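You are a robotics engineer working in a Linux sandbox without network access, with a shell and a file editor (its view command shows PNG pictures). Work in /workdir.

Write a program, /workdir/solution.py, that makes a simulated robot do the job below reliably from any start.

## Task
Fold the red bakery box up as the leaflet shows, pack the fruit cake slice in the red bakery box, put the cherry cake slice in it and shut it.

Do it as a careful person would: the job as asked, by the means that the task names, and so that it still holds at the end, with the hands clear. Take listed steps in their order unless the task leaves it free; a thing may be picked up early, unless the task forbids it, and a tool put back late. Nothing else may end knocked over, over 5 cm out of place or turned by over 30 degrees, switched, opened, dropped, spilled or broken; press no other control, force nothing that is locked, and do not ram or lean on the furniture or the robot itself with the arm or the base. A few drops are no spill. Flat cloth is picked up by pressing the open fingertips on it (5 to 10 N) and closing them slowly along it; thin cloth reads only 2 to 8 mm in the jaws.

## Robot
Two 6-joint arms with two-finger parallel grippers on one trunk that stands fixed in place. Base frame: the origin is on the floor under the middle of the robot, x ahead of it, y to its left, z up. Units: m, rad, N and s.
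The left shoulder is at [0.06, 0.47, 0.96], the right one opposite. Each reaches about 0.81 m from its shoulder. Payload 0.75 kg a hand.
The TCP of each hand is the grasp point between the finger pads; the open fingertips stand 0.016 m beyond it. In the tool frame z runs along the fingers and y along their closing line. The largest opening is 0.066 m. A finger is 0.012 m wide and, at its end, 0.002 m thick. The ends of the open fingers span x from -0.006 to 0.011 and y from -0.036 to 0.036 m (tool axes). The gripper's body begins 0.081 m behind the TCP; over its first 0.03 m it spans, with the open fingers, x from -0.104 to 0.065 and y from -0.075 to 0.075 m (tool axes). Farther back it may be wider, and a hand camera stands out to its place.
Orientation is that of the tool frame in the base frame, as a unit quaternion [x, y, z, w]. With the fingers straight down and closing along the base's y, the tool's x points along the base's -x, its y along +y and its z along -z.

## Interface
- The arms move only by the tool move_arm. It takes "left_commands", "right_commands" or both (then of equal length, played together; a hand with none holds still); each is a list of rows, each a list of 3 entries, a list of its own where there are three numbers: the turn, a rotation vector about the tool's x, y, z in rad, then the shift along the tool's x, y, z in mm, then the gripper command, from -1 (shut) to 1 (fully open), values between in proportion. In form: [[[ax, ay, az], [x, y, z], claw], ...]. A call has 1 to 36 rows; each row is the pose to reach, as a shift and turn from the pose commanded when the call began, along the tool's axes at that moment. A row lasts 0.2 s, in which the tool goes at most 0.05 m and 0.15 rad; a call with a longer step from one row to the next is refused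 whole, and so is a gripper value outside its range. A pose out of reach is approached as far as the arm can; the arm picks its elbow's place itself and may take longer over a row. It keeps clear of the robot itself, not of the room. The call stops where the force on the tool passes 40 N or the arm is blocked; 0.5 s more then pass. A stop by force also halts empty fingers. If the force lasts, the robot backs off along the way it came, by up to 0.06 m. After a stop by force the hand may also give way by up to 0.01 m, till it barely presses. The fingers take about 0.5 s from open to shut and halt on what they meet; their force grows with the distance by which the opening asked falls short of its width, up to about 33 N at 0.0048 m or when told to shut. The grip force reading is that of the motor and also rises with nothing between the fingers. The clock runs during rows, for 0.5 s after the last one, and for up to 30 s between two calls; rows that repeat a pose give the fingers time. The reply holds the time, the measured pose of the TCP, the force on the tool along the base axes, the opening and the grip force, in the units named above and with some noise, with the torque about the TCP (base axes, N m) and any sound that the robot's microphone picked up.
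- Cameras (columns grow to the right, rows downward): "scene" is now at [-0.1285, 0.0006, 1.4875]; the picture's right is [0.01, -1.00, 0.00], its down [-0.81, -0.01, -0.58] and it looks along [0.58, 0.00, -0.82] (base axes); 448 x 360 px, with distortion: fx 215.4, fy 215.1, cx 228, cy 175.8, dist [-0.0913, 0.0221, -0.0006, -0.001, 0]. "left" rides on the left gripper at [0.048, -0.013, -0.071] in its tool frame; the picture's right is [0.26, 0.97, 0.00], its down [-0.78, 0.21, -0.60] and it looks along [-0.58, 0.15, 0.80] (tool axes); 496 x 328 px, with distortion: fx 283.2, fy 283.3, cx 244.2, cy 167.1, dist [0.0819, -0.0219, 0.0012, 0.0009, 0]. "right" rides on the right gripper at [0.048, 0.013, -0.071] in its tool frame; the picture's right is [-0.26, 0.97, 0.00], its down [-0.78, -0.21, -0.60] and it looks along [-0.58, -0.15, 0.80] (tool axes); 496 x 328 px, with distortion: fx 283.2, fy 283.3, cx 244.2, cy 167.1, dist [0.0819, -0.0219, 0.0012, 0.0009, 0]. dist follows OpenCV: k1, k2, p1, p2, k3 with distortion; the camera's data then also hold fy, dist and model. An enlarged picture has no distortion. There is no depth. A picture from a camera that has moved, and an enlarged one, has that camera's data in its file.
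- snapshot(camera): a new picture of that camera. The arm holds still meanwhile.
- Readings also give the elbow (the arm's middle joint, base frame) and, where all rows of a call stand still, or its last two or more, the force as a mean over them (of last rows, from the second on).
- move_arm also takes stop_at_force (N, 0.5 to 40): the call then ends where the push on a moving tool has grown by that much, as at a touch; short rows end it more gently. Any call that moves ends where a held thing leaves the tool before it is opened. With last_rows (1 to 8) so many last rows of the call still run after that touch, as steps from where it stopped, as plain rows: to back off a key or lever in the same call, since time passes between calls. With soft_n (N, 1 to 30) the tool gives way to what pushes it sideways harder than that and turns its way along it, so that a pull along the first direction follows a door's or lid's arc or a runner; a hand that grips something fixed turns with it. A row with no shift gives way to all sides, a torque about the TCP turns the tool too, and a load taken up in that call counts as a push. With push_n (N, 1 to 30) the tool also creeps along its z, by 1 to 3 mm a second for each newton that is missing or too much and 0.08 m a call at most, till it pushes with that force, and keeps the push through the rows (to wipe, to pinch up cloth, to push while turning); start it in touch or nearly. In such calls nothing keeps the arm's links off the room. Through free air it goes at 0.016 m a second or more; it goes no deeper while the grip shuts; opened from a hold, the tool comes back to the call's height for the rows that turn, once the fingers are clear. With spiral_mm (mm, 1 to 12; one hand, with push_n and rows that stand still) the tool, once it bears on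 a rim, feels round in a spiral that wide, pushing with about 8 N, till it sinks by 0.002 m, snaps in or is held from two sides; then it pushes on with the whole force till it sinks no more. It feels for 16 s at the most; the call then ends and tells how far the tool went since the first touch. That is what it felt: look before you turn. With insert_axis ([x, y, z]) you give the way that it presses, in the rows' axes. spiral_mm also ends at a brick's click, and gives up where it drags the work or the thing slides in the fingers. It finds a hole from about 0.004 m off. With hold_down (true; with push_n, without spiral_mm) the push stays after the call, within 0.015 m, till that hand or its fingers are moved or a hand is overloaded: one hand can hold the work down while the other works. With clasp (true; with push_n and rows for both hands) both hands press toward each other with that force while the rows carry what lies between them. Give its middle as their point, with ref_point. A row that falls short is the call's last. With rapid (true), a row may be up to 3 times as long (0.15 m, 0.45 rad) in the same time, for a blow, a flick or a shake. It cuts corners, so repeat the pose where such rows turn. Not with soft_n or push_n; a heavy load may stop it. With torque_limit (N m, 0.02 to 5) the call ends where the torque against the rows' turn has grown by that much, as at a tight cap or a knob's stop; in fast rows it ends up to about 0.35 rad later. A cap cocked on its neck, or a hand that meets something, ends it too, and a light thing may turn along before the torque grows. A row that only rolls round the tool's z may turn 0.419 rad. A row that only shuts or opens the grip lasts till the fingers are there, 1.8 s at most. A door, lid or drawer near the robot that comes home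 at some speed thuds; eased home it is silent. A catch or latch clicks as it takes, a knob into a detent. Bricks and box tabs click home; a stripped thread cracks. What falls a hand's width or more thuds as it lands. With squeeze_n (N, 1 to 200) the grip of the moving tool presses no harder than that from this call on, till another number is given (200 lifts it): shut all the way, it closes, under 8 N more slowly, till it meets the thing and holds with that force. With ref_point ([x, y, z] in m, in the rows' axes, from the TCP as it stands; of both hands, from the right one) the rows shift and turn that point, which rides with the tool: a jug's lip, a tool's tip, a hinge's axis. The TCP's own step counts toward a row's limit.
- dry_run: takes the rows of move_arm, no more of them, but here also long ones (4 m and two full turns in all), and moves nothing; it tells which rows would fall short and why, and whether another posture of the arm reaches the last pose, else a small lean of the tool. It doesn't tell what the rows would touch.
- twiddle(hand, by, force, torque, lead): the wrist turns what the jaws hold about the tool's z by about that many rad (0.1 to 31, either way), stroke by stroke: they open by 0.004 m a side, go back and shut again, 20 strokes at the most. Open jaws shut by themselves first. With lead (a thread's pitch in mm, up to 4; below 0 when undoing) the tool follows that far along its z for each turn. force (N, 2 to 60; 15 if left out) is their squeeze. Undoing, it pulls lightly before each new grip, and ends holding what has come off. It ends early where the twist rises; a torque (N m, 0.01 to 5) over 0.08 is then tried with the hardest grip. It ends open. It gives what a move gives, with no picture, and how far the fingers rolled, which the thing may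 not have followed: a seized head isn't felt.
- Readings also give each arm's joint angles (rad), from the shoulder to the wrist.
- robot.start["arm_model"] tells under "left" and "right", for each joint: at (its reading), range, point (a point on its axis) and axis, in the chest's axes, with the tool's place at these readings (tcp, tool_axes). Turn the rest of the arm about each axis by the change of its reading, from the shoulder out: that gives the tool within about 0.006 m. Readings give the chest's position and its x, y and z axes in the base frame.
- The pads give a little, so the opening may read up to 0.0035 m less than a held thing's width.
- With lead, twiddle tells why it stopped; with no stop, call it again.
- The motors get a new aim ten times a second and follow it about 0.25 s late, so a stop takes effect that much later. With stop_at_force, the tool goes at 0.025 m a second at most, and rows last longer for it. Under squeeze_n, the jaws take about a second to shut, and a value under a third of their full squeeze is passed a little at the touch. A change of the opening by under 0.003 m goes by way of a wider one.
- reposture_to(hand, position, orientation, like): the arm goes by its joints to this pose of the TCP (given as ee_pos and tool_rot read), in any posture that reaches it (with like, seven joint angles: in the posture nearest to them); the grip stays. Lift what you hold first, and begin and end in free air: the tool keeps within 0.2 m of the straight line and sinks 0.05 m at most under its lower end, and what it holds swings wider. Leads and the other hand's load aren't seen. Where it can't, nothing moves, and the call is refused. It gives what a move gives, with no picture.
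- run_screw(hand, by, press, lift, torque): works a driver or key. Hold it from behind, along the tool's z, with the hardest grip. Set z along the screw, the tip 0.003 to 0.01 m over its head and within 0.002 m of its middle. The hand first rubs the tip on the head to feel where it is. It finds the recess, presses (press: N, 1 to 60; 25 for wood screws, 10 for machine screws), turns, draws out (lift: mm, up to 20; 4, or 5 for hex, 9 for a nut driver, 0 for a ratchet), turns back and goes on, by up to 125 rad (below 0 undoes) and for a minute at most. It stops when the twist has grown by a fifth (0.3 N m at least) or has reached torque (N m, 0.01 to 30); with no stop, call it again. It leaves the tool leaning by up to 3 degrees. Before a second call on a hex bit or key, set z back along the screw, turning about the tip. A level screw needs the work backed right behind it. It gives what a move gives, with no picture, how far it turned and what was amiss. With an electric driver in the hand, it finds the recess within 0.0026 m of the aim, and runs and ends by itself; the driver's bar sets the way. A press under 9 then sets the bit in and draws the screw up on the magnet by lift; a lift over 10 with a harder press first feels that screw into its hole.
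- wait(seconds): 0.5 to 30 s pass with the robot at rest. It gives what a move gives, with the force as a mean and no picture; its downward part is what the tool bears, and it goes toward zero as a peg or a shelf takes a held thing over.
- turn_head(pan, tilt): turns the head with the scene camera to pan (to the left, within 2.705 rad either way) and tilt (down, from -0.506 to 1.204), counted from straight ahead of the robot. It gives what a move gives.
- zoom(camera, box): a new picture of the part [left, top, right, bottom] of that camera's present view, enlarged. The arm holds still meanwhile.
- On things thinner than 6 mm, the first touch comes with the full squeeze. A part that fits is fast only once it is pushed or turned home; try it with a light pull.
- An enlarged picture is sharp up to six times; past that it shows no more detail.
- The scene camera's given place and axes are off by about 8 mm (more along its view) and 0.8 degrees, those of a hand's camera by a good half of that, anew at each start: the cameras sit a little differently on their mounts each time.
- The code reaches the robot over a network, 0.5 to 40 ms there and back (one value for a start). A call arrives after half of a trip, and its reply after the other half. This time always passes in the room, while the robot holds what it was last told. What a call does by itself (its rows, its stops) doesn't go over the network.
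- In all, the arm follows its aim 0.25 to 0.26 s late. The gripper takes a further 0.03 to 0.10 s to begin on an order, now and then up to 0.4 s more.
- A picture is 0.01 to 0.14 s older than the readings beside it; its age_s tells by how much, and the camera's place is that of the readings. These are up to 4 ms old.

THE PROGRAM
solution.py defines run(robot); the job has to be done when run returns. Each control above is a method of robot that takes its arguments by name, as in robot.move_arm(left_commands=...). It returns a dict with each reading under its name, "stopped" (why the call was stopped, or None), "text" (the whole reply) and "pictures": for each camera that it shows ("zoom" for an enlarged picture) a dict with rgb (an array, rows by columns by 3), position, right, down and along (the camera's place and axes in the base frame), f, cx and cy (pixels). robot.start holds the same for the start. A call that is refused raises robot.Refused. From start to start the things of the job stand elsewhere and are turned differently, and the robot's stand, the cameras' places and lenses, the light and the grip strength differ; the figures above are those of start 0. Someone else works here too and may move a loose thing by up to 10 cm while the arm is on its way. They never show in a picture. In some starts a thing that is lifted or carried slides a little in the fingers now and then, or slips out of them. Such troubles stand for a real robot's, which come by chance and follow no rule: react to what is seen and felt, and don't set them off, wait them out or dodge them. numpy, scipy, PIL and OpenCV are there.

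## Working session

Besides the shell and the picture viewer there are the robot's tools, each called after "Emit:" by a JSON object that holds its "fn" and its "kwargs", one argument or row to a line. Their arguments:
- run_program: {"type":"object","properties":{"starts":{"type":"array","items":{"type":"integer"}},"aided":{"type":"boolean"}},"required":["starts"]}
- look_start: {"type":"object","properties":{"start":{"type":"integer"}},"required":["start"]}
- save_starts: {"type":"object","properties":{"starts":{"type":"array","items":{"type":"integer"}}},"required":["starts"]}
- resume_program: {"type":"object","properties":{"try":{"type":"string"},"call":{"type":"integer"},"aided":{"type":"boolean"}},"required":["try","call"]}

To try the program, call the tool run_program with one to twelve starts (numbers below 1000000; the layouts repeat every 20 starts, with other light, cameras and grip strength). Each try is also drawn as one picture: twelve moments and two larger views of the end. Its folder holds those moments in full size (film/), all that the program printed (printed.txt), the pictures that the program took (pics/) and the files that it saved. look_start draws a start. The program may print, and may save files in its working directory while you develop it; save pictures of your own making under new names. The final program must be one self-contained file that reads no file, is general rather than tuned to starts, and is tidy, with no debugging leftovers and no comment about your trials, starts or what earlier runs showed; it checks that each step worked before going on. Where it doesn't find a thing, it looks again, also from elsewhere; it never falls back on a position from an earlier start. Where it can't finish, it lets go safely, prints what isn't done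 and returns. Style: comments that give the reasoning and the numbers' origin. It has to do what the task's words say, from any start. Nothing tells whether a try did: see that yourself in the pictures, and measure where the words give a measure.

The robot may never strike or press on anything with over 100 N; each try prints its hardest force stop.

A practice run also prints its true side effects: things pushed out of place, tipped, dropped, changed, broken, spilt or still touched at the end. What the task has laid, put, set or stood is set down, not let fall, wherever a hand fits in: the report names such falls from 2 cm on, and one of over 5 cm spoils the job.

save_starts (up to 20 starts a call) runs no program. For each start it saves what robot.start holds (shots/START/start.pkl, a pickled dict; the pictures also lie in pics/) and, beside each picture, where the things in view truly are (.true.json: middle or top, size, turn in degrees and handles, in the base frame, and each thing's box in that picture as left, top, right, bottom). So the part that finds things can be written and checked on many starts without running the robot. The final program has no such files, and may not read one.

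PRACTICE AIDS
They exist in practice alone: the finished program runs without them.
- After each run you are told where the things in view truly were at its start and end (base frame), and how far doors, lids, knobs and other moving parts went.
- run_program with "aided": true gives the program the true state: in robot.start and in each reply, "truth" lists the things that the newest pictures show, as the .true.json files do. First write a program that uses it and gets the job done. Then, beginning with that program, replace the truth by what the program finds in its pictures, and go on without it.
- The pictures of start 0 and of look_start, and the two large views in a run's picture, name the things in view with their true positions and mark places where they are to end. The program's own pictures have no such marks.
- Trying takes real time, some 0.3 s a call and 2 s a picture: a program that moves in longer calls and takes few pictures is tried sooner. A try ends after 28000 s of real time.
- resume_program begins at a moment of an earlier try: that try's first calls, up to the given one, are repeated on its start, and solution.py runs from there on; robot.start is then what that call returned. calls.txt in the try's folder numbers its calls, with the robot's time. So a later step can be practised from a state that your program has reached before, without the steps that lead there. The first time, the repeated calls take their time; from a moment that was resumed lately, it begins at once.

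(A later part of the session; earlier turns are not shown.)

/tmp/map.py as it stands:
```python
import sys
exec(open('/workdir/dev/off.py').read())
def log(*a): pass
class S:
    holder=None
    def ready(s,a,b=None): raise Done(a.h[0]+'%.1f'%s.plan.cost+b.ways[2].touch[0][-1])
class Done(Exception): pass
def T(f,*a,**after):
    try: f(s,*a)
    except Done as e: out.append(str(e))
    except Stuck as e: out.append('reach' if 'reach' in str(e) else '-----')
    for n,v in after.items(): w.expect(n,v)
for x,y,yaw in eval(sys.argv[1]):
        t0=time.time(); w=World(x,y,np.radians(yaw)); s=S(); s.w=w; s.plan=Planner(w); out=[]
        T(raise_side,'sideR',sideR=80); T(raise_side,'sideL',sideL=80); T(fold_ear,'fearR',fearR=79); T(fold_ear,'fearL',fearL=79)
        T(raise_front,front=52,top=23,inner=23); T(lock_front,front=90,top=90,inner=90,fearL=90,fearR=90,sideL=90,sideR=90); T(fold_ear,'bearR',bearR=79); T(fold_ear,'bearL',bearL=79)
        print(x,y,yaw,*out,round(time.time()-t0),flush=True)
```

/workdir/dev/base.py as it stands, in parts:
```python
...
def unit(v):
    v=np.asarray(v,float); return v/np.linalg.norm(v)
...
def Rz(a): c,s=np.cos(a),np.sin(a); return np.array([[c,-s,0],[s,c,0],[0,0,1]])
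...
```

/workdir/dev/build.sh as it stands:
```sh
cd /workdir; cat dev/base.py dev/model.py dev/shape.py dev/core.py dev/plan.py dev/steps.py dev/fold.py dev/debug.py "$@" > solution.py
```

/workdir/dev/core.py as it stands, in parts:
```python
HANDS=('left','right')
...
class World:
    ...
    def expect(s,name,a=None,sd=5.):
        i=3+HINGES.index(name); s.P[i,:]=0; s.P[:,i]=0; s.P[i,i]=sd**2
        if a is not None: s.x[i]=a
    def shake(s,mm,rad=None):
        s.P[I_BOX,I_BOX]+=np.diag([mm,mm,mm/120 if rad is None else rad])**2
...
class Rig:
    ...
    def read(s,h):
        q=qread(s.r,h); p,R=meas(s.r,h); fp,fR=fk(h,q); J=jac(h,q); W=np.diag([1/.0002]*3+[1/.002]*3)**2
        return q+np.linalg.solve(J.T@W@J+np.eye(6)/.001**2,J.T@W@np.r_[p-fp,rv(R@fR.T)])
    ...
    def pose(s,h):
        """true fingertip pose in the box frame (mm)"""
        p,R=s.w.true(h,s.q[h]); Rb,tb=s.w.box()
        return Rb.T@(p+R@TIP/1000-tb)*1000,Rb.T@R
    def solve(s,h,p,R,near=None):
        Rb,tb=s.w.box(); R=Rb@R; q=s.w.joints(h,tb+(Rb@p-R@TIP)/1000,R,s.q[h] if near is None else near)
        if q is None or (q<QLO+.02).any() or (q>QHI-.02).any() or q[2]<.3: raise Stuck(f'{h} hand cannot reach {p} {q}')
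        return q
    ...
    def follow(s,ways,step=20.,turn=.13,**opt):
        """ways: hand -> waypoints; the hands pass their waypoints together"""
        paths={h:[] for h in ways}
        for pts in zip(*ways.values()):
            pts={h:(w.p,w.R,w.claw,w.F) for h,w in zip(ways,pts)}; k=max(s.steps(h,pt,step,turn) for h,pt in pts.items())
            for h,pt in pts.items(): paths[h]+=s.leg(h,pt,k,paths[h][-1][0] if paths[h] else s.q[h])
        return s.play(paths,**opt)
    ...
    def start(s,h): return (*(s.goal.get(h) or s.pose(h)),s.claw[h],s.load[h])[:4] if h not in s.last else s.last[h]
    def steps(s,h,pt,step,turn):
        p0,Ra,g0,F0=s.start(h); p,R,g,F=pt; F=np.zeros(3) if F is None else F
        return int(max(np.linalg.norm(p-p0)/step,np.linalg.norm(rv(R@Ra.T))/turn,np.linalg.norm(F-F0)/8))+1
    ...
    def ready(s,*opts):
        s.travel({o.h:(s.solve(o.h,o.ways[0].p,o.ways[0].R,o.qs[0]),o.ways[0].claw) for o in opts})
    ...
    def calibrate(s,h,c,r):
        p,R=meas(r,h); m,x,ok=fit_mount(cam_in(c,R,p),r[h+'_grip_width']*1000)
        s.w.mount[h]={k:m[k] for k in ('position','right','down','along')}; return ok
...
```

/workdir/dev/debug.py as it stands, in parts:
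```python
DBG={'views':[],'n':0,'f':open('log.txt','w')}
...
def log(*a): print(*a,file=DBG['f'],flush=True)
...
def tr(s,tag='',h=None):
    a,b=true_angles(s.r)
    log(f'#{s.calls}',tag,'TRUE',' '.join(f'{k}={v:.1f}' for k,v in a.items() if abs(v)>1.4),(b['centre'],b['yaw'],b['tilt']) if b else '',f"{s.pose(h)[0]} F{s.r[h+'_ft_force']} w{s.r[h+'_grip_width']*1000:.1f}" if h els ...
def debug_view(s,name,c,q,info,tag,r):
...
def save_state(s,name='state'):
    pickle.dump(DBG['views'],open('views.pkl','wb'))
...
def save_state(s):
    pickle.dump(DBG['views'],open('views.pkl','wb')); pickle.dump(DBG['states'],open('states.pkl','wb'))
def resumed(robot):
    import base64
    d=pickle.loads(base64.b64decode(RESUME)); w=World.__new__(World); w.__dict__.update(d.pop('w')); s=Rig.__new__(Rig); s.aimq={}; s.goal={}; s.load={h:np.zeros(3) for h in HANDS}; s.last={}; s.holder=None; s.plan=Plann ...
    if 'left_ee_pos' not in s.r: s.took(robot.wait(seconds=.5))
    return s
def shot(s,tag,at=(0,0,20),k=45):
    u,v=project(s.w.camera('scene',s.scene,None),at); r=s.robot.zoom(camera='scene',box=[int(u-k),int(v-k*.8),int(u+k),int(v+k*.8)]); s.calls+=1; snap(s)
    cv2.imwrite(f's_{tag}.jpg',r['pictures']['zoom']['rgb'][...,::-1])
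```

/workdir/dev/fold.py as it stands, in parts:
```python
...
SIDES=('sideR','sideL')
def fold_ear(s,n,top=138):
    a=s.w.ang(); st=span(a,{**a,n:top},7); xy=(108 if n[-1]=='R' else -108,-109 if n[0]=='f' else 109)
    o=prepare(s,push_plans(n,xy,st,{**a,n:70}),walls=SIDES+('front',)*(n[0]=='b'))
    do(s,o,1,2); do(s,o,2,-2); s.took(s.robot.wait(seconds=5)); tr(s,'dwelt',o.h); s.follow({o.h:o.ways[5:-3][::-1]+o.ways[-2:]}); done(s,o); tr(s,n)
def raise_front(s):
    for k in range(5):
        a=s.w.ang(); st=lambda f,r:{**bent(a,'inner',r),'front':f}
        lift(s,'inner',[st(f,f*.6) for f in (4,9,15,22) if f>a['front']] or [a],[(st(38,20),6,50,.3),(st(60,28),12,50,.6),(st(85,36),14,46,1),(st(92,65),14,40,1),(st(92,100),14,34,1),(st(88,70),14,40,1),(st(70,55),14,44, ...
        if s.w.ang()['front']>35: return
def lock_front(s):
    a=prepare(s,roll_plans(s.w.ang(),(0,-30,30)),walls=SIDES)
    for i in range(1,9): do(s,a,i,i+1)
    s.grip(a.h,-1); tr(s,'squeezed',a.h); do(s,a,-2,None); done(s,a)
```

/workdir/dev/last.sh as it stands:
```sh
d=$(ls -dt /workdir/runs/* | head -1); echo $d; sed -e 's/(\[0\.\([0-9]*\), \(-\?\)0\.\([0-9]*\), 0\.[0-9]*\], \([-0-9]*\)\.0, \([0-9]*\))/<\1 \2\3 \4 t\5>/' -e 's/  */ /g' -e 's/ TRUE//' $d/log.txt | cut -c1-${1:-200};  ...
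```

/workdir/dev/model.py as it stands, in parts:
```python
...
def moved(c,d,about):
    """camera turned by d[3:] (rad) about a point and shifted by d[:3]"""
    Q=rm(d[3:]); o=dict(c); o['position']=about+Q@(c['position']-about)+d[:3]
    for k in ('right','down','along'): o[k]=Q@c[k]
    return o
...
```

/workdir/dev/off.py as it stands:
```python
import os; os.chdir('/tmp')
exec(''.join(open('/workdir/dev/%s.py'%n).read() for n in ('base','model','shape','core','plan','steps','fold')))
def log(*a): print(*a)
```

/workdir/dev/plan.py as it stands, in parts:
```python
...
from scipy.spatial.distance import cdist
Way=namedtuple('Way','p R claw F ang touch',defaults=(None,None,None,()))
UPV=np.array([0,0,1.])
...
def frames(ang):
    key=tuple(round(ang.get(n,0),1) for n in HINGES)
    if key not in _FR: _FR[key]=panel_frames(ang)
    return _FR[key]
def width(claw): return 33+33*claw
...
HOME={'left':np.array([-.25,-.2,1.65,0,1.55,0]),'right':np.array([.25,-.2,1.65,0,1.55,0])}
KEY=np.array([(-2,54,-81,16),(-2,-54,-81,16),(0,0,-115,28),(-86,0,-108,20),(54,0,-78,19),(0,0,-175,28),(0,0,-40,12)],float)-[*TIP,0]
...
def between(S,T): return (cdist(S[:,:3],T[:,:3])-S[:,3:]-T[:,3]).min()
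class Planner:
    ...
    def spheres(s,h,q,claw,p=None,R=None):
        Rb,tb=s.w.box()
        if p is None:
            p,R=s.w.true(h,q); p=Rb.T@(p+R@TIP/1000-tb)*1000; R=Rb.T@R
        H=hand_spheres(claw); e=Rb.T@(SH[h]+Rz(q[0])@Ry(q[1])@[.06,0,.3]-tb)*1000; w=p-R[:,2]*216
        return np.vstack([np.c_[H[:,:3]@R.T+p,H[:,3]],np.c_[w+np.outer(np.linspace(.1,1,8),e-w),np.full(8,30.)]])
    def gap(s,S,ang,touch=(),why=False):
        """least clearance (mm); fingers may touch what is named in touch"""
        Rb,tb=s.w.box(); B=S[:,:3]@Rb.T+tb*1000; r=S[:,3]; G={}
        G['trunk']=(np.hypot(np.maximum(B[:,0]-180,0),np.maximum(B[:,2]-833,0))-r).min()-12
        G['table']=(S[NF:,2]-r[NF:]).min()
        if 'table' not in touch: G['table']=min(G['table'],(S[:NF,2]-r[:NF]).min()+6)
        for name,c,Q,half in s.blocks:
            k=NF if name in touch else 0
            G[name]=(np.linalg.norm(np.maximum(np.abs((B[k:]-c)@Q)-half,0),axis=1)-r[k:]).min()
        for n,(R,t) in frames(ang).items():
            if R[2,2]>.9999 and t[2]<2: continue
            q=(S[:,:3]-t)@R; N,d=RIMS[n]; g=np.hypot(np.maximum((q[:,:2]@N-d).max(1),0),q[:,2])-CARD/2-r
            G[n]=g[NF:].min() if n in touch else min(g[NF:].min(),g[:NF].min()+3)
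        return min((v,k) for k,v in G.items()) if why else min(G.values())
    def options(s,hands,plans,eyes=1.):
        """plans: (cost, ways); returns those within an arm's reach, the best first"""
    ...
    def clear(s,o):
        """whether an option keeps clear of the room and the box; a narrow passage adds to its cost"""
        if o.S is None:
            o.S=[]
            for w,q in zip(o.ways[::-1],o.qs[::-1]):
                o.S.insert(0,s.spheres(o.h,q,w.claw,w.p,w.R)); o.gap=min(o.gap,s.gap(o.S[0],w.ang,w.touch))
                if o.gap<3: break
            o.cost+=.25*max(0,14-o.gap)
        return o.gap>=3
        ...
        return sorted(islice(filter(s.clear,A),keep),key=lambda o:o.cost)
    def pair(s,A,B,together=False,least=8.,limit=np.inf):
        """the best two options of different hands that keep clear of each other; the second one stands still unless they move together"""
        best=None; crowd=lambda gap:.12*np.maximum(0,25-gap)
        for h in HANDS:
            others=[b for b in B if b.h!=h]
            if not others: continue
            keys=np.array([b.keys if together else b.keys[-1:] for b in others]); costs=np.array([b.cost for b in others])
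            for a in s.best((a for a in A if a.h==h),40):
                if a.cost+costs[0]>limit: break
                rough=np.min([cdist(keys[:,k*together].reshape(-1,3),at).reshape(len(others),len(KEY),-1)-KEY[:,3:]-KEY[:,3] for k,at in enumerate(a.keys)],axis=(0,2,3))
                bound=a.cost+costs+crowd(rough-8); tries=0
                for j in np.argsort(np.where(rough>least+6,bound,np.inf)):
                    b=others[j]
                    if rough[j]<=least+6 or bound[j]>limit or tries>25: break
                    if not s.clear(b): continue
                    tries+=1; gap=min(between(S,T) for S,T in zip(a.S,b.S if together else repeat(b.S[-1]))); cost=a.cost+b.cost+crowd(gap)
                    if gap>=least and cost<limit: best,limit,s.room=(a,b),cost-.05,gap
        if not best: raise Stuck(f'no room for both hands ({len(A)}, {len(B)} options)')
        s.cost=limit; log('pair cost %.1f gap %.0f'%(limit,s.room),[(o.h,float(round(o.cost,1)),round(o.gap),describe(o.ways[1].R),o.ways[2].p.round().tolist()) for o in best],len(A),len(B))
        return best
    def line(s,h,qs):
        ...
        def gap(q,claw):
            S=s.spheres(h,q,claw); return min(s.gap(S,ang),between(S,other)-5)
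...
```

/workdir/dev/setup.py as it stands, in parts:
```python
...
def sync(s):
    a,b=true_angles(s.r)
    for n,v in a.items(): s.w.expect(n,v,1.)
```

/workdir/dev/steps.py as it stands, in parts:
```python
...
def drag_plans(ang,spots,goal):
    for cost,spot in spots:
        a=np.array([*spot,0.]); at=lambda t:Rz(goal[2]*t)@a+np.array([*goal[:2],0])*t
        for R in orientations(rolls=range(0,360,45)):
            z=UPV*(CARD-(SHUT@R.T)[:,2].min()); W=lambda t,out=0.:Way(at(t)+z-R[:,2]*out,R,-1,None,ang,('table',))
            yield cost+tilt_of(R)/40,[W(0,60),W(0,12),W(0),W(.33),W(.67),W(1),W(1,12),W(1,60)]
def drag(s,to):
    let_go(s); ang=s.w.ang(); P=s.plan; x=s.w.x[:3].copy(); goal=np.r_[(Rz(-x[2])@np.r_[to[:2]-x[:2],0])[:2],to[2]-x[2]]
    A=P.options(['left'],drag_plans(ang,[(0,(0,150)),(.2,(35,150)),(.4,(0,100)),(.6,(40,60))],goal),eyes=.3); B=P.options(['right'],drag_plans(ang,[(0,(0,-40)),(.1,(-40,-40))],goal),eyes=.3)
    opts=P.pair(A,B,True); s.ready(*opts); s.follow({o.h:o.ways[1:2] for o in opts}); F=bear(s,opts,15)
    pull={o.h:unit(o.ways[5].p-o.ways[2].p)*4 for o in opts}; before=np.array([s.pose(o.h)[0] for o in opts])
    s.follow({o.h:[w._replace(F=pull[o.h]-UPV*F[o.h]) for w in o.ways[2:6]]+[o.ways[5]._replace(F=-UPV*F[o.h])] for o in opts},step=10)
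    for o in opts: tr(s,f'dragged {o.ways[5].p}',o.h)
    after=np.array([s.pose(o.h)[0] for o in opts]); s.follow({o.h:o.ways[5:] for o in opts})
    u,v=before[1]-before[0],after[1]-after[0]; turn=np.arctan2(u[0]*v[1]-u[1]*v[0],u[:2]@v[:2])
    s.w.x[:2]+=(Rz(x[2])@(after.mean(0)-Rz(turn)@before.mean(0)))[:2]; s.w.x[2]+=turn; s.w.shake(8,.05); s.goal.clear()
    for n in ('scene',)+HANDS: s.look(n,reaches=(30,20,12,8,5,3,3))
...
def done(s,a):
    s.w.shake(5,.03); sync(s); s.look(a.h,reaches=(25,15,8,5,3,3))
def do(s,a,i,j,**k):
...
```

```bash
cd /workdir; python - <<'E'
s=open('dev/plan.py').read()
old=s[s.index("            keys=np.array([b.keys if"):s.index("        if not best: raise")]
new="""            keys=np.array([b.keys if together else b.keys[-1:] for b in others]); costs=np.array([b.cost for b in others])
            for a in A:
                if a.h!=h or a.cost+costs.min()>limit or not s.clear(a): continue
                J=np.flatnonzero(a.cost+costs<limit)
                if not len(J): continue
                rough=np.min([cdist(keys[J,k*together].reshape(-1,3),at).reshape(len(J),len(KEY),-1)-KEY[:,3:]-KEY[:,3] for k,at in enumerate(a.keys)],axis=(0,2,3))
                bound=np.where(rough>least+6,a.cost+costs[J]+crowd(rough-8),np.inf); tries=0
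                for j in np.argsort(bound):
                    b=others[J[j]]
                    if bound[j]>=limit or tries>12: break
                    if not s.clear(b): costs[J[j]]=np.inf; continue
                    tries+=1; gap=min(between(S,T) for S,T in zip(a.S,b.S if together else repeat(b.S[-1]))); cost=a.cost+b.cost+crowd(gap)
                    if gap>=least and cost<limit: best,limit,s.room=(a,b),cost-.1,gap
"""
s=s.replace(old,new).replace("least=8.,limit=np.inf","least=8.,limit=7.")
open('dev/plan.py','w').write(s)
E
export OMP_NUM_THREADS=1
(python /tmp/map.py "[(x,y,a) for x,y in ((385,140),(370,165)) for a in (20,32,44)]" > /tmp/m1.txt &
python /tmp/map.py "[(x,y,a) for x,y in ((345,180),(330,205)) for a in (20,32,44)]" > /tmp/m2.txt; wait); cat /tmp/m1.txt /tmp/m2.txt
```

```text
385 140 20 l1.6e r2.4e l5.8L r1.0e r2.5R r2.4R l1.4t l2.1t 11
385 140 32 l1.6e r2.5e l5.6L r0.8R r2.1R r2.2R l1.3t l2.3t 11
385 140 44 l1.6e r2.4e l5.3e r1.0R r2.9R r2.5e l1.5t l3.5t 12
370 165 20 l2.0e r3.5e l4.6L r0.8R r2.6R r2.6R l1.7t l2.3L 11
370 165 32 l1.8e r3.0e l4.0L r0.8R r2.5R r2.2R l1.6t l3.3t 11
370 165 44 l1.6e r2.7e ----- r1.0R r2.9R r2.4R l1.5t l5.0t 10
345 180 20 l2.1e ----- l3.4L r1.0e r2.6R r3.2R l1.7t l4.8t 11
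345 180 32 l2.1e r3.5e l3.5L r0.8R r2.5R r2.4R l1.6t ----- 10
345 180 44 l1.8e r2.8e l5.7e r1.0R r2.9R r2.5R l1.5t ----- 11
330 205 20 l2.6e ----- l3.6L r1.4e r2.9R ----- l2.4L ----- 11
330 205 32 l2.2e ----- l5.6e r1.4e r2.7R r3.1R l1.9t ----- 11
330 205 44 l2.2e r4.3e ----- r1.3R r3.2R r2.4R l1.9t ----- 9
```

```bash
cd /workdir; cat > dev/e1.py <<'E'
def run(robot):
    s=resumed(robot); t0=time.time()
    try:
        sync(s); drag(s,np.array([375,118,np.radians(5)])); tr(s,'moved'); fold_ear(s,'fearR'); raise_front(s); shot(s,'front'); lock_front(s); shot(s,'locked')
    except Exception: import traceback; log(traceback.format_exc()[-600:])
    finally: save_state(s); log(time.time()-t0,s.r['time_s'])
E
sh dev/build.sh dev/setup.py dev/resume.py dev/e1.py
```

```text
(no output)
```

Emit:
{"fn": "resume_program", "kwargs": {
  "try": "044_start0",
  "call": 91,
  "aided": true
}}

```text
start 0: the program ran to its end; ended at 157 s after 1 calls; force stops 0; side effects: none; picture: runs/046_start0/film.png
truly, at the start (base frame, m): red bakery box middle [0.351, 0.151, 0.741], turned 32.0 degrees; fruit cake slice middle [0.536, -0.107, 0.76], turned -56.0 degrees; red bakery box inside top [0.35, 0.153, 0.743], turned 32.0 degrees; cherry cake slice middle [0.613, -0.061, 0.76], turned -63.0 degrees; red bakery box back wall middle [0.298, 0.236, 0.741], turned to -0.0 degrees (shut 90.0, open 0.0); red bakery box left side middle [0.264, 0.097, 0.741], turned to -0.0 degrees (shut 90.0, open 0.0); red bakery box left back ear middle [0.212, 0.182, 0.741], turned to 0.0 degrees (shut 90.0, open 0.0); red bakery box front wall middle [0.404, 0.067, 0.741], turned to -0.0 degrees (shut 90.0, open 0.0); red bakery box right side middle [0.438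, 0.205, 0.741], turned to -0.0 degrees (shut 90.0, open 0.0); red bakery box right back ear middle [0.385, 0.29, 0.741], turned to 0.0 degrees (shut 90.0, open 0.0); red bakery box left front ear middle [0.317, 0.013, 0.741], turned to -0.0 degrees (shut 90.0, open 0.0); red bakery box wall top middle [0.419, 0.042, 0.741], turned to -0.0 degrees (shut 90.0, open 0.0); red bakery box lid middle [0.248, 0.316, 0.741], turned to 0.0 degrees (shut 90.0, open 0.0); red bakery box right front ear middle [0.49, 0.12, 0.741], turned to -0.0 degrees (shut 90.0, open 0.0); red bakery box inner wall middle [0.434, 0.018, 0.741], turned to 0.0 degrees (shut 90.0, open 0.0); red bakery box right lid wing middle [0.324, 0.367, 0.741], turned to 0.0 degrees (shut 90.0, open 0.0)
truly, at the end (base frame, m): red bakery box middle [0.392, 0.152, 0.741], turned 37.0 degrees; fruit cake slice middle [0.536, -0.107, 0.76], turned -56.0 degrees; red bakery box inside top [0.391, 0.153, 0.743], turned 37.0 degrees; cherry cake slice middle [0.613, -0.061, 0.76], turned -63.0 degrees; red bakery box right side middle [0.456, 0.199, 0.767], turned to 82.8 degrees (shut 90.0, open 0.0); red bakery box left front ear middle [0.395, 0.059, 0.772], turned to 79.4 degrees (shut 90.0, open 0.0); red bakery box wall top middle [0.469, 0.049, 0.742], turned to 0.1 degrees (shut 90.0, open 0.0); red bakery box right back ear middle [0.398, 0.28, 0.767], turned to -3.0 degrees (shut 90.0, open 0.0); red bakery box front wall middle [0.451, 0.072, 0.742], turned to 0.0 degrees (shut 90.0, open 0.0); red bakery box right front ear middle [0.517, 0.12, 0.767], turned to -3.1 degrees (shut 90.0, open 0.0); red bakery box inner wall middle [0.486, 0.026, 0.742], turned to -0.0 degrees (shut 90.0, open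 0.0); red bakery box left side middle [0.327, 0.103, 0.767], turned to 79.5 degrees (shut 90.0, open 0.0); red bakery box back wall middle [0.332, 0.232, 0.742], turned to 0.0 degrees (shut 90.0, open 0.0); red bakery box left back ear middle [0.267, 0.183, 0.767], turned to -0.3 degrees (shut 90.0, open 0.0); serving board middle [0.574, -0.084, 0.745], turned -59.0 degrees; red bakery box lid middle [0.276, 0.308, 0.742], turned to -0.1 degrees (shut 90.0, open 0.0)
truly, parts that move: red bakery box back wall turns from 90 (shut) to 0 (open) degrees: -0 at the start, -0 to 0.1 on the way, 0 at the end; red bakery box left side turns from 90 (shut) to 0 (open) degrees: -0 at the start, -0 to 79.5 on the way, 79.5 at the end; red bakery box left back ear turns from 90 (shut) to 0 (open) degrees: 0 at the start, -0.3 to 0 on the way, -0.3 at the end; red bakery box front wall turns from 90 (shut) to 0 (open) degrees: -0 at the start, -0 to -0 on the way, 0 at the end; red bakery box right side turns from 90 (shut) to 0 (open) degrees: -0 at the start, -0 to 82.8 on the way, 82.8 at the end; red bakery box right back ear turns from 90 (shut) to 0 (open) degrees: 0 at the start, -3 to 0 on the way, -3 at the end; red bakery box left front ear turns from 90 (shut) to 0 (open) degrees: -0 at the start, -0 to 79.4 on the way, 79.4 at the end; red bakery box wall top turns from 90 (shut) to 0 (open) degrees: -0 at the start, -0 to 0.1 on the way, 0.1 at the end
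```

```bash
cd /workdir; sh dev/last.sh 230
```

```text
/workdir/runs/046_start0
ay([375,118,np.radians(5)])); tr(s,'moved'); fold_ear(s,'fearR'); raise_front(s); shot(s,'front'); lock_front(s); shot(s,'locked')
 ~~~~^^^^^^^^^^^^^^^^^^^^^^^^^^^^^^^^^^^^^
 File "solution.py", line 627, in drag
 opts=P.pair(A,B,True); s.ready(*opts); s.follow({o.h:o.ways[1:2] for o in opts}); F=bear(s,opts,15)
 File "solution.py", line 545, in pair
 if not best: raise Stuck(f'no room for both hands ({len(A)}, {len(B)} options)')
 ^^^^^^^^^^^^^^^^^^^^^^^^^^^^^^^^^^^^^^^^^^^^^^^^^^^^^^^^^^^^^^^^^^^
<run_path>.Stuck: no room for both hands (1130, 56 options)

8.077500343322754 156.5
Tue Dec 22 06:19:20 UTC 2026
```

```bash
cd /workdir; OMP_NUM_THREADS=1 python - <<'E'
exec(open('/workdir/dev/off.py').read())
from collections import Counter
w=World(392,152,np.radians(37)); P=Planner(w)
for n in SIDES+('fearL',): w.expect(n,80)
ang=w.ang(); x=w.x[:3]; to=np.array([375,118,np.radians(5)]); goal=np.r_[(Rz(-x[2])@np.r_[to[:2]-x[:2],0])[:2],to[2]-x[2]]
B=P.options(['right'],drag_plans(ang,[(0,(0,-40)),(.1,(-40,-40))],goal),eyes=.3)
print(Counter(min((*P.gap(P.spheres(o.h,q,x.claw,x.p,x.R),x.ang,x.touch,True),i) for i,(x,q) in enumerate(zip(o.ways,o.qs)))[1:] for o in B), sum(P.clear(o) for o in B))
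E
```

```text
Counter({('sideL', 3): 14, ('sideL', 2): 13, ('fearL', 3): 7, ('fearL', 2): 7, ('trunk', 7): 5, ('sideL', 4): 4, ('fearL', 4): 3, ('fearL', 1): 1, ('sideL', 5): 1, ('trunk', 6): 1, ('trunk', 5): 1}) 0
```

```bash
cd /workdir; python - <<'E'
s=open('dev/plan.py').read()
s=s.replace("'p R claw F ang touch',defaults=(None,None,None,()))","'p R claw F ang touch moved',defaults=(None,None,None,(),None))")
s=s.replace("def gap(s,S,ang,touch=(),why=False):","def gap(s,S,ang,touch=(),moved=None,why=False):")
s=s.replace("""        for n,(R,t) in frames(ang).items():
            if R[2,2]>.9999 and t[2]<2: continue
            q=(S[:,:3]-t)@R;""","""        C=S[:,:3] if moved is None else (S[:,:3]-[*moved[:2],0])@Rz(moved[2])
        for n,(R,t) in frames(ang).items():
            if R[2,2]>.9999 and t[2]<2: continue
            q=(C-t)@R;""")
s=s.replace("s.gap(o.S[0],w.ang,w.touch))","s.gap(o.S[0],w.ang,w.touch,w.moved))")
open('dev/plan.py','w').write(s)
s=open('dev/steps.py').read()
s=s.replace("Way(at(t)+z-R[:,2]*out,R,-1,None,ang,('table',))","Way(at(t)+z-R[:,2]*out,R,-1,None,ang,('table',),goal*t)")
s=s.replace("[(0,(0,-40)),(.1,(-40,-40))],goal)","[(.2,(0,-35)),(.3,(-35,-35))]+[(0,(0,-110)),(.1,(0,-155))]*int(ang['front']<5),goal)")
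s=s.replace("""    s.w.shake(5,.03); sync(s);""","""    for n,v in a.ways[-1].ang.items():
        if v!=a.ways[0].ang[n]: s.w.expect(n,v,12.)
    s.w.shake(5,.03); sync(s);""")
open('dev/steps.py','w').write(s)
E
cat > dev/fake.py <<'E'
exec(open('/workdir/dev/off.py').read())
import base64
class FakeRobot:
    def __init__(s,n=0):
        s.start=pickle.load(open(f'/workdir/shots/{n}/start.pkl','rb')); s.t=0
    def wait(s,seconds): s.t+=seconds; return None
def tr(*a): pass
def sync(s): pass
def shot(*a,**k): pass
class Fake(Rig):
    def took(s,r): pass
    def jump(s,h,q): s.q[h]=s.aimq[h]=q
    def play(s,paths,still=None,**k):
        s.last={}; s.robot.t+=.7+.2*max(map(len,paths.values()))
        for h,p in paths.items():
            s.q[h]=s.aimq[h]=p[-1][0]; s.claw[h]=p[-1][1]; s.load[h]=p[-1][2]; s.r[h+'_ft_force']=[0,0,-p[-1][2][2]]; s.r[h+'_grip_width']=(width(p[-1][1])+bool(still))/1000
        return True
    def grip(s,h,claw,**k): s.claw[h]=claw
    def look(s,*a,**k): s.robot.t+=.3
    def touched(s,*a): pass
def fake(x,y,yaw,n=0,**ang):
    r=FakeRobot(n); w=World(x,y,np.radians(yaw)); s=Fake(r,w)
    for h in HANDS: s.calibrate(h,r.start['pictures'][h],r.start); s.jump(h,HOME[h])
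    for k,v in ang.items(): w.expect(k,v)
    return s
E
OMP_NUM_THREADS=1 python - <<'E'
exec(open('/workdir/dev/fake.py').read())
s=fake(392,152,37,sideR=82,sideL=80,fearL=79)
drag(s,np.array([375,118,np.radians(5)])); print(s.w.x[:3]); fold_ear(s,'fearR'); raise_front(s); lock_front(s); print(s.robot.t)
E
```

```text
pair cost 1.7 gap 126 [('left', 0.4, 35, (0, 0, 90), [0.0, 150.0, 3.0]), ('right', 1.4, 15, (0, 24, 0), [0.0, -155.0, 5.0])] 1142 95
[375.     118.       0.0873]
pair cost 1.4 gap 26 [('right', 1.3, 19, (90, 37, 0), [94.0, -109.0, 31.0]), ('left', 0.2, 33, (0, 0, 90), [-76.0, 0.0, 27.0])] 234 4416
pair cost 2.3 gap 27 [('right', 1.8, 31, (90, 8, -90), [-42.0, -163.0, 3.0]), ('left', 0.5, 24, (0, 0, -90), [76.0, 25.0, 27.0])] 98 5650
pair cost 0.5 gap 28 [('right', 1.8, 30, (63, 22, -116), [-30.0, -81.0, 70.0]), ('left', -1.2, 24, (0, 0, -90), [76.0, 25.0, 27.0])] 14 4417
75.10000000000002
```

```bash
cd /workdir; sh dev/build.sh dev/setup.py dev/resume.py dev/e1.py
```

```text
(no output)
```

Emit:
{"fn": "resume_program", "kwargs": {
  "try": "044_start0",
  "call": 91,
  "aided": true
}}

```text
start 0: the program ran to its end; ended at 168 s after 9 calls; force stops 0; side effects: none; picture: runs/047_start0/film.png
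truly, at the start (base frame, m): red bakery box middle [0.351, 0.151, 0.741], turned 32.0 degrees; fruit cake slice middle [0.536, -0.107, 0.76], turned -56.0 degrees; red bakery box inside top [0.35, 0.153, 0.743], turned 32.0 degrees; cherry cake slice middle [0.613, -0.061, 0.76], turned -63.0 degrees; red bakery box back wall middle [0.298, 0.236, 0.741], turned to -0.0 degrees (shut 90.0, open 0.0); red bakery box left side middle [0.264, 0.097, 0.741], turned to -0.0 degrees (shut 90.0, open 0.0); red bakery box left back ear middle [0.212, 0.182, 0.741], turned to 0.0 degrees (shut 90.0, open 0.0); red bakery box front wall middle [0.404, 0.067, 0.741], turned to -0.0 degrees (shut 90.0, open 0.0); red bakery box right side middle [0.438, 0.205, 0.741], turned to -0.0 degrees (shut 90.0, open 0.0); red bakery box right back ear middle [0.385, 0.29, 0.741], turned to 0.0 degrees (shut 90.0, open 0.0); red bakery box left front ear middle [0.317, 0.013, 0.741], turned to -0.0 degrees (shut 90.0, open 0.0); red bakery box wall top middle [0.419, 0.042, 0.741], turned to -0.0 degrees (shut 90.0, open 0.0); red bakery box lid middle [0.248, 0.316, 0.741], turned to 0.0 degrees (shut 90.0, open 0.0); red bakery box right front ear middle [0.49, 0.12, 0.741], turned to -0.0 degrees (shut 90.0, open 0.0); red bakery box inner wall middle [0.434, 0.018, 0.741], turned to 0.0 degrees (shut 90.0, open 0.0); red bakery box right lid wing middle [0.324, 0.367, 0.741], turned to 0.0 degrees (shut 90.0, open 0.0)
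truly, at the end (base frame, m): red bakery box middle [0.405, 0.12, 0.742], turned 15.0 degrees; fruit cake slice middle [0.536, -0.107, 0.76], turned -56.0 degrees; red bakery box inside top [0.404, 0.122, 0.743], turned 15.0 degrees; cherry cake slice middle [0.613, -0.061, 0.76], turned -63.0 degrees; red bakery box lid middle [0.355, 0.308, 0.741], turned to 0.0 degrees (shut 90.0, open 0.0); red bakery box back wall middle [0.379, 0.217, 0.742], turned to 0.0 degrees (shut 90.0, open 0.0); red bakery box left front ear middle [0.373, 0.033, 0.772], turned to 79.1 degrees (shut 90.0, open 0.0); red bakery box left back ear middle [0.301, 0.195, 0.767], turned to -0.3 degrees (shut 90.0, open 0.0); red bakery box inner wall middle [0.445, -0.032, 0.742], turned to 0.1 degrees (shut 90.0, open 0.0); red bakery box right back ear middle [0.458, 0.237, 0.767], turned to -3.0 degrees (shut 90.0, open 0.0); red bakery box wall top middle [0.438, -0.004, 0.742], turned to -0.1 degrees (shut 90.0, open 0.0); red bakery box front wall middle [0.43, 0.024, 0.742], turned to -0.0 degrees (shut 90.0, open 0.0); red bakery box left lid wing middle [0.266, 0.288, 0.742], turned to 1.2 degrees (shut 90.0, open 0.0); red bakery box right lid wing middle [0.443, 0.334, 0.742], turned to 0.4 degrees (shut 90.0, open 0.0); red bakery box lid flap middle [0.332, 0.395, 0.742], turned to 0.1 degrees (shut 90.0, open 0.0); red bakery box left side middle [0.326, 0.099, 0.767], turned to 79.5 degrees (shut 90.0, open 0.0)
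truly, parts that move: red bakery box back wall turns from 90 (shut) to 0 (open) degrees: -0 at the start, -0.1 to 0.1 on the way, 0 at the end; red bakery box left side turns from 90 (shut) to 0 (open) degrees: -0 at the start, -0 to 79.5 on the way, 79.5 at the end; red bakery box left back ear turns from 90 (shut) to 0 (open) degrees: 0 at the start, -0.3 to 0 on the way, -0.3 at the end; red bakery box front wall turns from 90 (shut) to 0 (open) degrees: -0 at the start, -0 to -0 on the way, -0 at the end; red bakery box right side turns from 90 (shut) to 0 (open) degrees: -0 at the start, -0 to 82.8 on the way, 82.8 at the end; red bakery box right back ear turns from 90 (shut) to 0 (open) degrees: 0 at the start, -3 to 0 on the way, -3 at the end; red bakery box left front ear turns from 90 (shut) to 0 (open) degrees: -0 at the start, -0 to 79.4 on the way, 79.1 at the end; red bakery box wall top turns from 90 (shut) to 0 (open) degrees: -0 at the start, -0.1 to 0.1 on the way, -0.1 at the end
```

```bash
cd /workdir; sh dev/last.sh 230 | sed -e 's/bear[RL]=[-0-9.]* //g'
```

```text
/workdir/runs/047_start0
pair cost 1.7 gap 126 [('left', 0.4, 36, (0, 0, 90), [0.0, 150.0, 3.0]), ('right', 1.4, 15, (0, 24, 0), [0.0, -155.0, 5.0])] 1130 101
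#95 held 15 fearR=-3.1 fearL=79.4 <392 153 37 t0> [ -2.1 153.7 3.4] F[0.5, -0.1, 31.1] w0.0
#95 held 15 fearR=-3.1 fearL=79.4 <392 153 37 t0> [ -4.1 -155.3 5.9] F[-11.0, -13.9, 17.6] w0.0
felt left 0.3 sd 2.0
felt right 0.9 sd 1.7
#96 dragged [ 50.4 108.6 3. ] fearR=-3.1 fearL=79.1 <404 12 15 t0> [ 46.6 111. 3.3] F[-1.8, 2.9, 19.6] w0.0
#96 dragged [-113.4 -148.7 5. ] fearR=-3.1 fearL=79.1 <404 12 15 t0> [-114.2 -149.6 4.6] F[6.0, 8.7, -3.1] w0.0
#100 moved sideL=79.5 fearL=79.1 <405 12 15 t0> 
_front(s); shot(s,'locked')
 ~~~~~~~~^^^^^^^^^^^
 File "solution.py", line 720, in fold_ear
 o=prepare(s,push_plans(n,xy,st,{**a,n:70}),walls=SIDES+('front',)*(n[0]=='b'))
 File "solution.py", line 646, in prepare
 a,b=P.pair(A,B)
 ~~~~~~^^^^^
 File "solution.py", line 546, in pair
 if not best: raise Stuck(f'no room for both hands ({len(A)}, {len(B)} options)')
 ^^^^^^^^^^^^^^^^^^^^^^^^^^^^^^^^^^^^^^^^^^^^^^^^^^^^^^^^^^^^^^^^^^^
<run_path>.Stuck: no room for both hands (106, 3908 options)

49.7520272731781 167.6
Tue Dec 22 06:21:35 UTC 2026
```

```bash
cd /workdir; python - <<'E'
s=open('dev/steps.py').read()
old=s[s.index("    opts=P.pair(A,B,True); s.ready(*opts); s.follow({o.h:o.ways[1:2]"):s.index("    u,v=before[1]-before[0]")]
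new="""    opts=P.pair(A,B,True); s.ready(*opts); s.follow({o.h:o.ways[1:3] for o in opts})
    pull={o.h:unit(o.ways[5].p-o.ways[2].p)*3 for o in opts}; before=np.array([s.pose(o.h)[0] for o in opts])
    s.follow({o.h:[o.ways[2]]*6+[w._replace(F=pull[o.h]) for w in o.ways[3:6]]+[o.ways[5]] for o in opts},step=8,push_n=10)
    for o in opts: tr(s,f'dragged {o.ways[5].p}',o.h)
    after=np.array([s.pose(o.h)[0] for o in opts]); s.follow({o.h:o.ways[6:] for o in opts})
    for o in opts: tr(s,f'up {o.ways[7].p}',o.h); s.jump(o.h,s.solve(o.h,o.ways[7].p,o.ways[7].R))
"""
s=s.replace(old,new)
open('dev/steps.py','w').write(s)
s=open('dev/debug.py').read()
s=s.replace("""' '.join(f'{k}={v:.1f}' for k,v in a.items() if abs(v)>1.4)""","""changed(a)""")
s+='''
def changed(a):
    old=DBG.setdefault('seen',{}); new={k:v for k,v in a.items() if abs(v-old.get(k,0))>1.4}; old.update(new)
    return ' '.join(f'{k}={v:.0f}' for k,v in new.items())
'''
open('dev/debug.py','w').write(s)
E
cat > dev/e1.py <<'E'
def run(robot):
    s=resumed(robot); t0=time.time()
    try:
        sync(s)
        for k in range(2):
            drag(s,np.array([375,118,np.radians(5)])); tr(s,f'moved {s.w.x[:3]}')
            if abs(s.w.x[0]-375)<10 and abs(s.w.x[2]-.09)<.07: break
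        fold_ear(s,'fearR'); raise_front(s); shot(s,'front'); lock_front(s); shot(s,'locked')
    except Exception: import traceback; log(traceback.format_exc()[-400:])
    finally: save_state(s); log(time.time()-t0,s.r['time_s'])
E
sh dev/build.sh dev/setup.py dev/resume.py dev/e1.py
```

```text
(no output)
```

Emit:
{"fn": "resume_program", "kwargs": {
  "try": "044_start0",
  "call": 91,
  "aided": true
}}

```text
start 0: the program ran to its end; ended at 336 s after 124 calls; force stops 0; side effects: sb box right side is still touched; picture: runs/048_start0/film.png
truly, at the start (base frame, m): red bakery box middle [0.351, 0.151, 0.741], turned 32.0 degrees; fruit cake slice middle [0.536, -0.107, 0.76], turned -56.0 degrees; red bakery box inside top [0.35, 0.153, 0.743], turned 32.0 degrees; cherry cake slice middle [0.613, -0.061, 0.76], turned -63.0 degrees; red bakery box back wall middle [0.298, 0.236, 0.741], turned to -0.0 degrees (shut 90.0, open 0.0); red bakery box left side middle [0.264, 0.097, 0.741], turned to -0.0 degrees (shut 90.0, open 0.0); red bakery box left back ear middle [0.212, 0.182, 0.741], turned to 0.0 degrees (shut 90.0, open 0.0); red bakery box front wall middle [0.404, 0.067, 0.741], turned to -0.0 degrees (shut 90.0, open 0.0); red bakery box right side middle [0.438, 0.205, 0.741], turned to -0.0 degrees (shut 90.0, open 0.0); red bakery box right back ear middle [0.385, 0.29, 0.741], turned to 0.0 degrees (shut 90.0, open 0.0); red bakery box left front ear middle [0.317, 0.013, 0.741], turned to -0.0 degrees (shut 90.0, open 0.0); red bakery box wall top middle [0.419, 0.042, 0.741], turned to -0.0 degrees (shut 90.0, open 0.0); red bakery box lid middle [0.248, 0.316, 0.741], turned to 0.0 degrees (shut 90.0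, open 0.0); red bakery box right front ear middle [0.49, 0.12, 0.741], turned to -0.0 degrees (shut 90.0, open 0.0); red bakery box inner wall middle [0.434, 0.018, 0.741], turned to 0.0 degrees (shut 90.0, open 0.0); red bakery box right lid wing middle [0.324, 0.367, 0.741], turned to 0.0 degrees (shut 90.0, open 0.0)
truly, at the end (base frame, m): red bakery box middle [0.382, 0.109, 0.741], turned 8.0 degrees; red bakery box inside top [0.381, 0.111, 0.743], turned 8.0 degrees; cherry cake slice middle [0.613, -0.061, 0.76], turned -63.0 degrees; red bakery box right side middle [0.457, 0.12, 0.767], turned to 90.5 degrees (shut 90.0, open 0.0); red bakery box left front ear middle [0.34, 0.026, 0.772], turned to 79.4 degrees (shut 90.0, open 0.0); red bakery box right back ear middle [0.444, 0.219, 0.767], turned to -3.0 degrees (shut 90.0, open 0.0); red bakery box inner wall middle [0.4, -0.017, 0.774], turned to 2.2 degrees (shut 90.0, open 0.0); red bakery box front wall middle [0.396, 0.011, 0.742], turned to 1.0 degrees (shut 90.0, open 0.0); red bakery box back wall middle [0.367, 0.208, 0.742], turned to 0.2 degrees (shut 90.0, open 0.0); red bakery box left side middle [0.301, 0.098, 0.767], turned to 79.5 degrees (shut 90.0, open 0.0); red bakery box wall top middle [0.4, -0.015, 0.746], turned to 82.8 degrees (shut 90.0, open 0.0); red bakery box right front ear middle [0.473, 0.022, 0.767], turned to -3.0 degrees (shut 90.0, open 0.0); red bakery box right lid wing middle [0.443, 0.318, 0.742], turned to 1.2 degrees (shut 90.0, open 0.0); red bakery box left back ear middle [0.287, 0.196, 0.767], turned to -0.2 degrees (shut 90.0, open 0.0); red bakery box lid middle [0.354, 0.302, 0.742], turned to -0.1 degrees (shut 90.0, open 0.0); red bakery box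 left lid wing middle [0.263, 0.291, 0.742], turned to 0.5 degrees (shut 90.0, open 0.0)
truly, parts that move: red bakery box back wall turns from 90 (shut) to 0 (open) degrees: -0 at the start, -0.1 to 1.1 on the way, 0.2 at the end; red bakery box left side turns from 90 (shut) to 0 (open) degrees: -0 at the start, -0 to 79.7 on the way, 79.5 at the end; red bakery box left back ear turns from 90 (shut) to 0 (open) degrees: 0 at the start, -0.3 to 0 on the way, -0.2 at the end; red bakery box front wall turns from 90 (shut) to 0 (open) degrees: -0 at the start, -0.1 to 2.4 on the way, 1 at the end; red bakery box right side turns from 90 (shut) to 0 (open) degrees: -0 at the start, -0 to 93.3 on the way, 90.5 at the end; red bakery box right back ear turns from 90 (shut) to 0 (open) degrees: 0 at the start, -3 to 0 on the way, -3 at the end; red bakery box left front ear turns from 90 (shut) to 0 (open) degrees: -0 at the start, -0 to 89.8 on the way, 79.4 at the end; red bakery box wall top turns from 90 (shut) to 0 (open) degrees: -0 at the start, -0.5 to 145.2 on the way, 82.8 at the end
```

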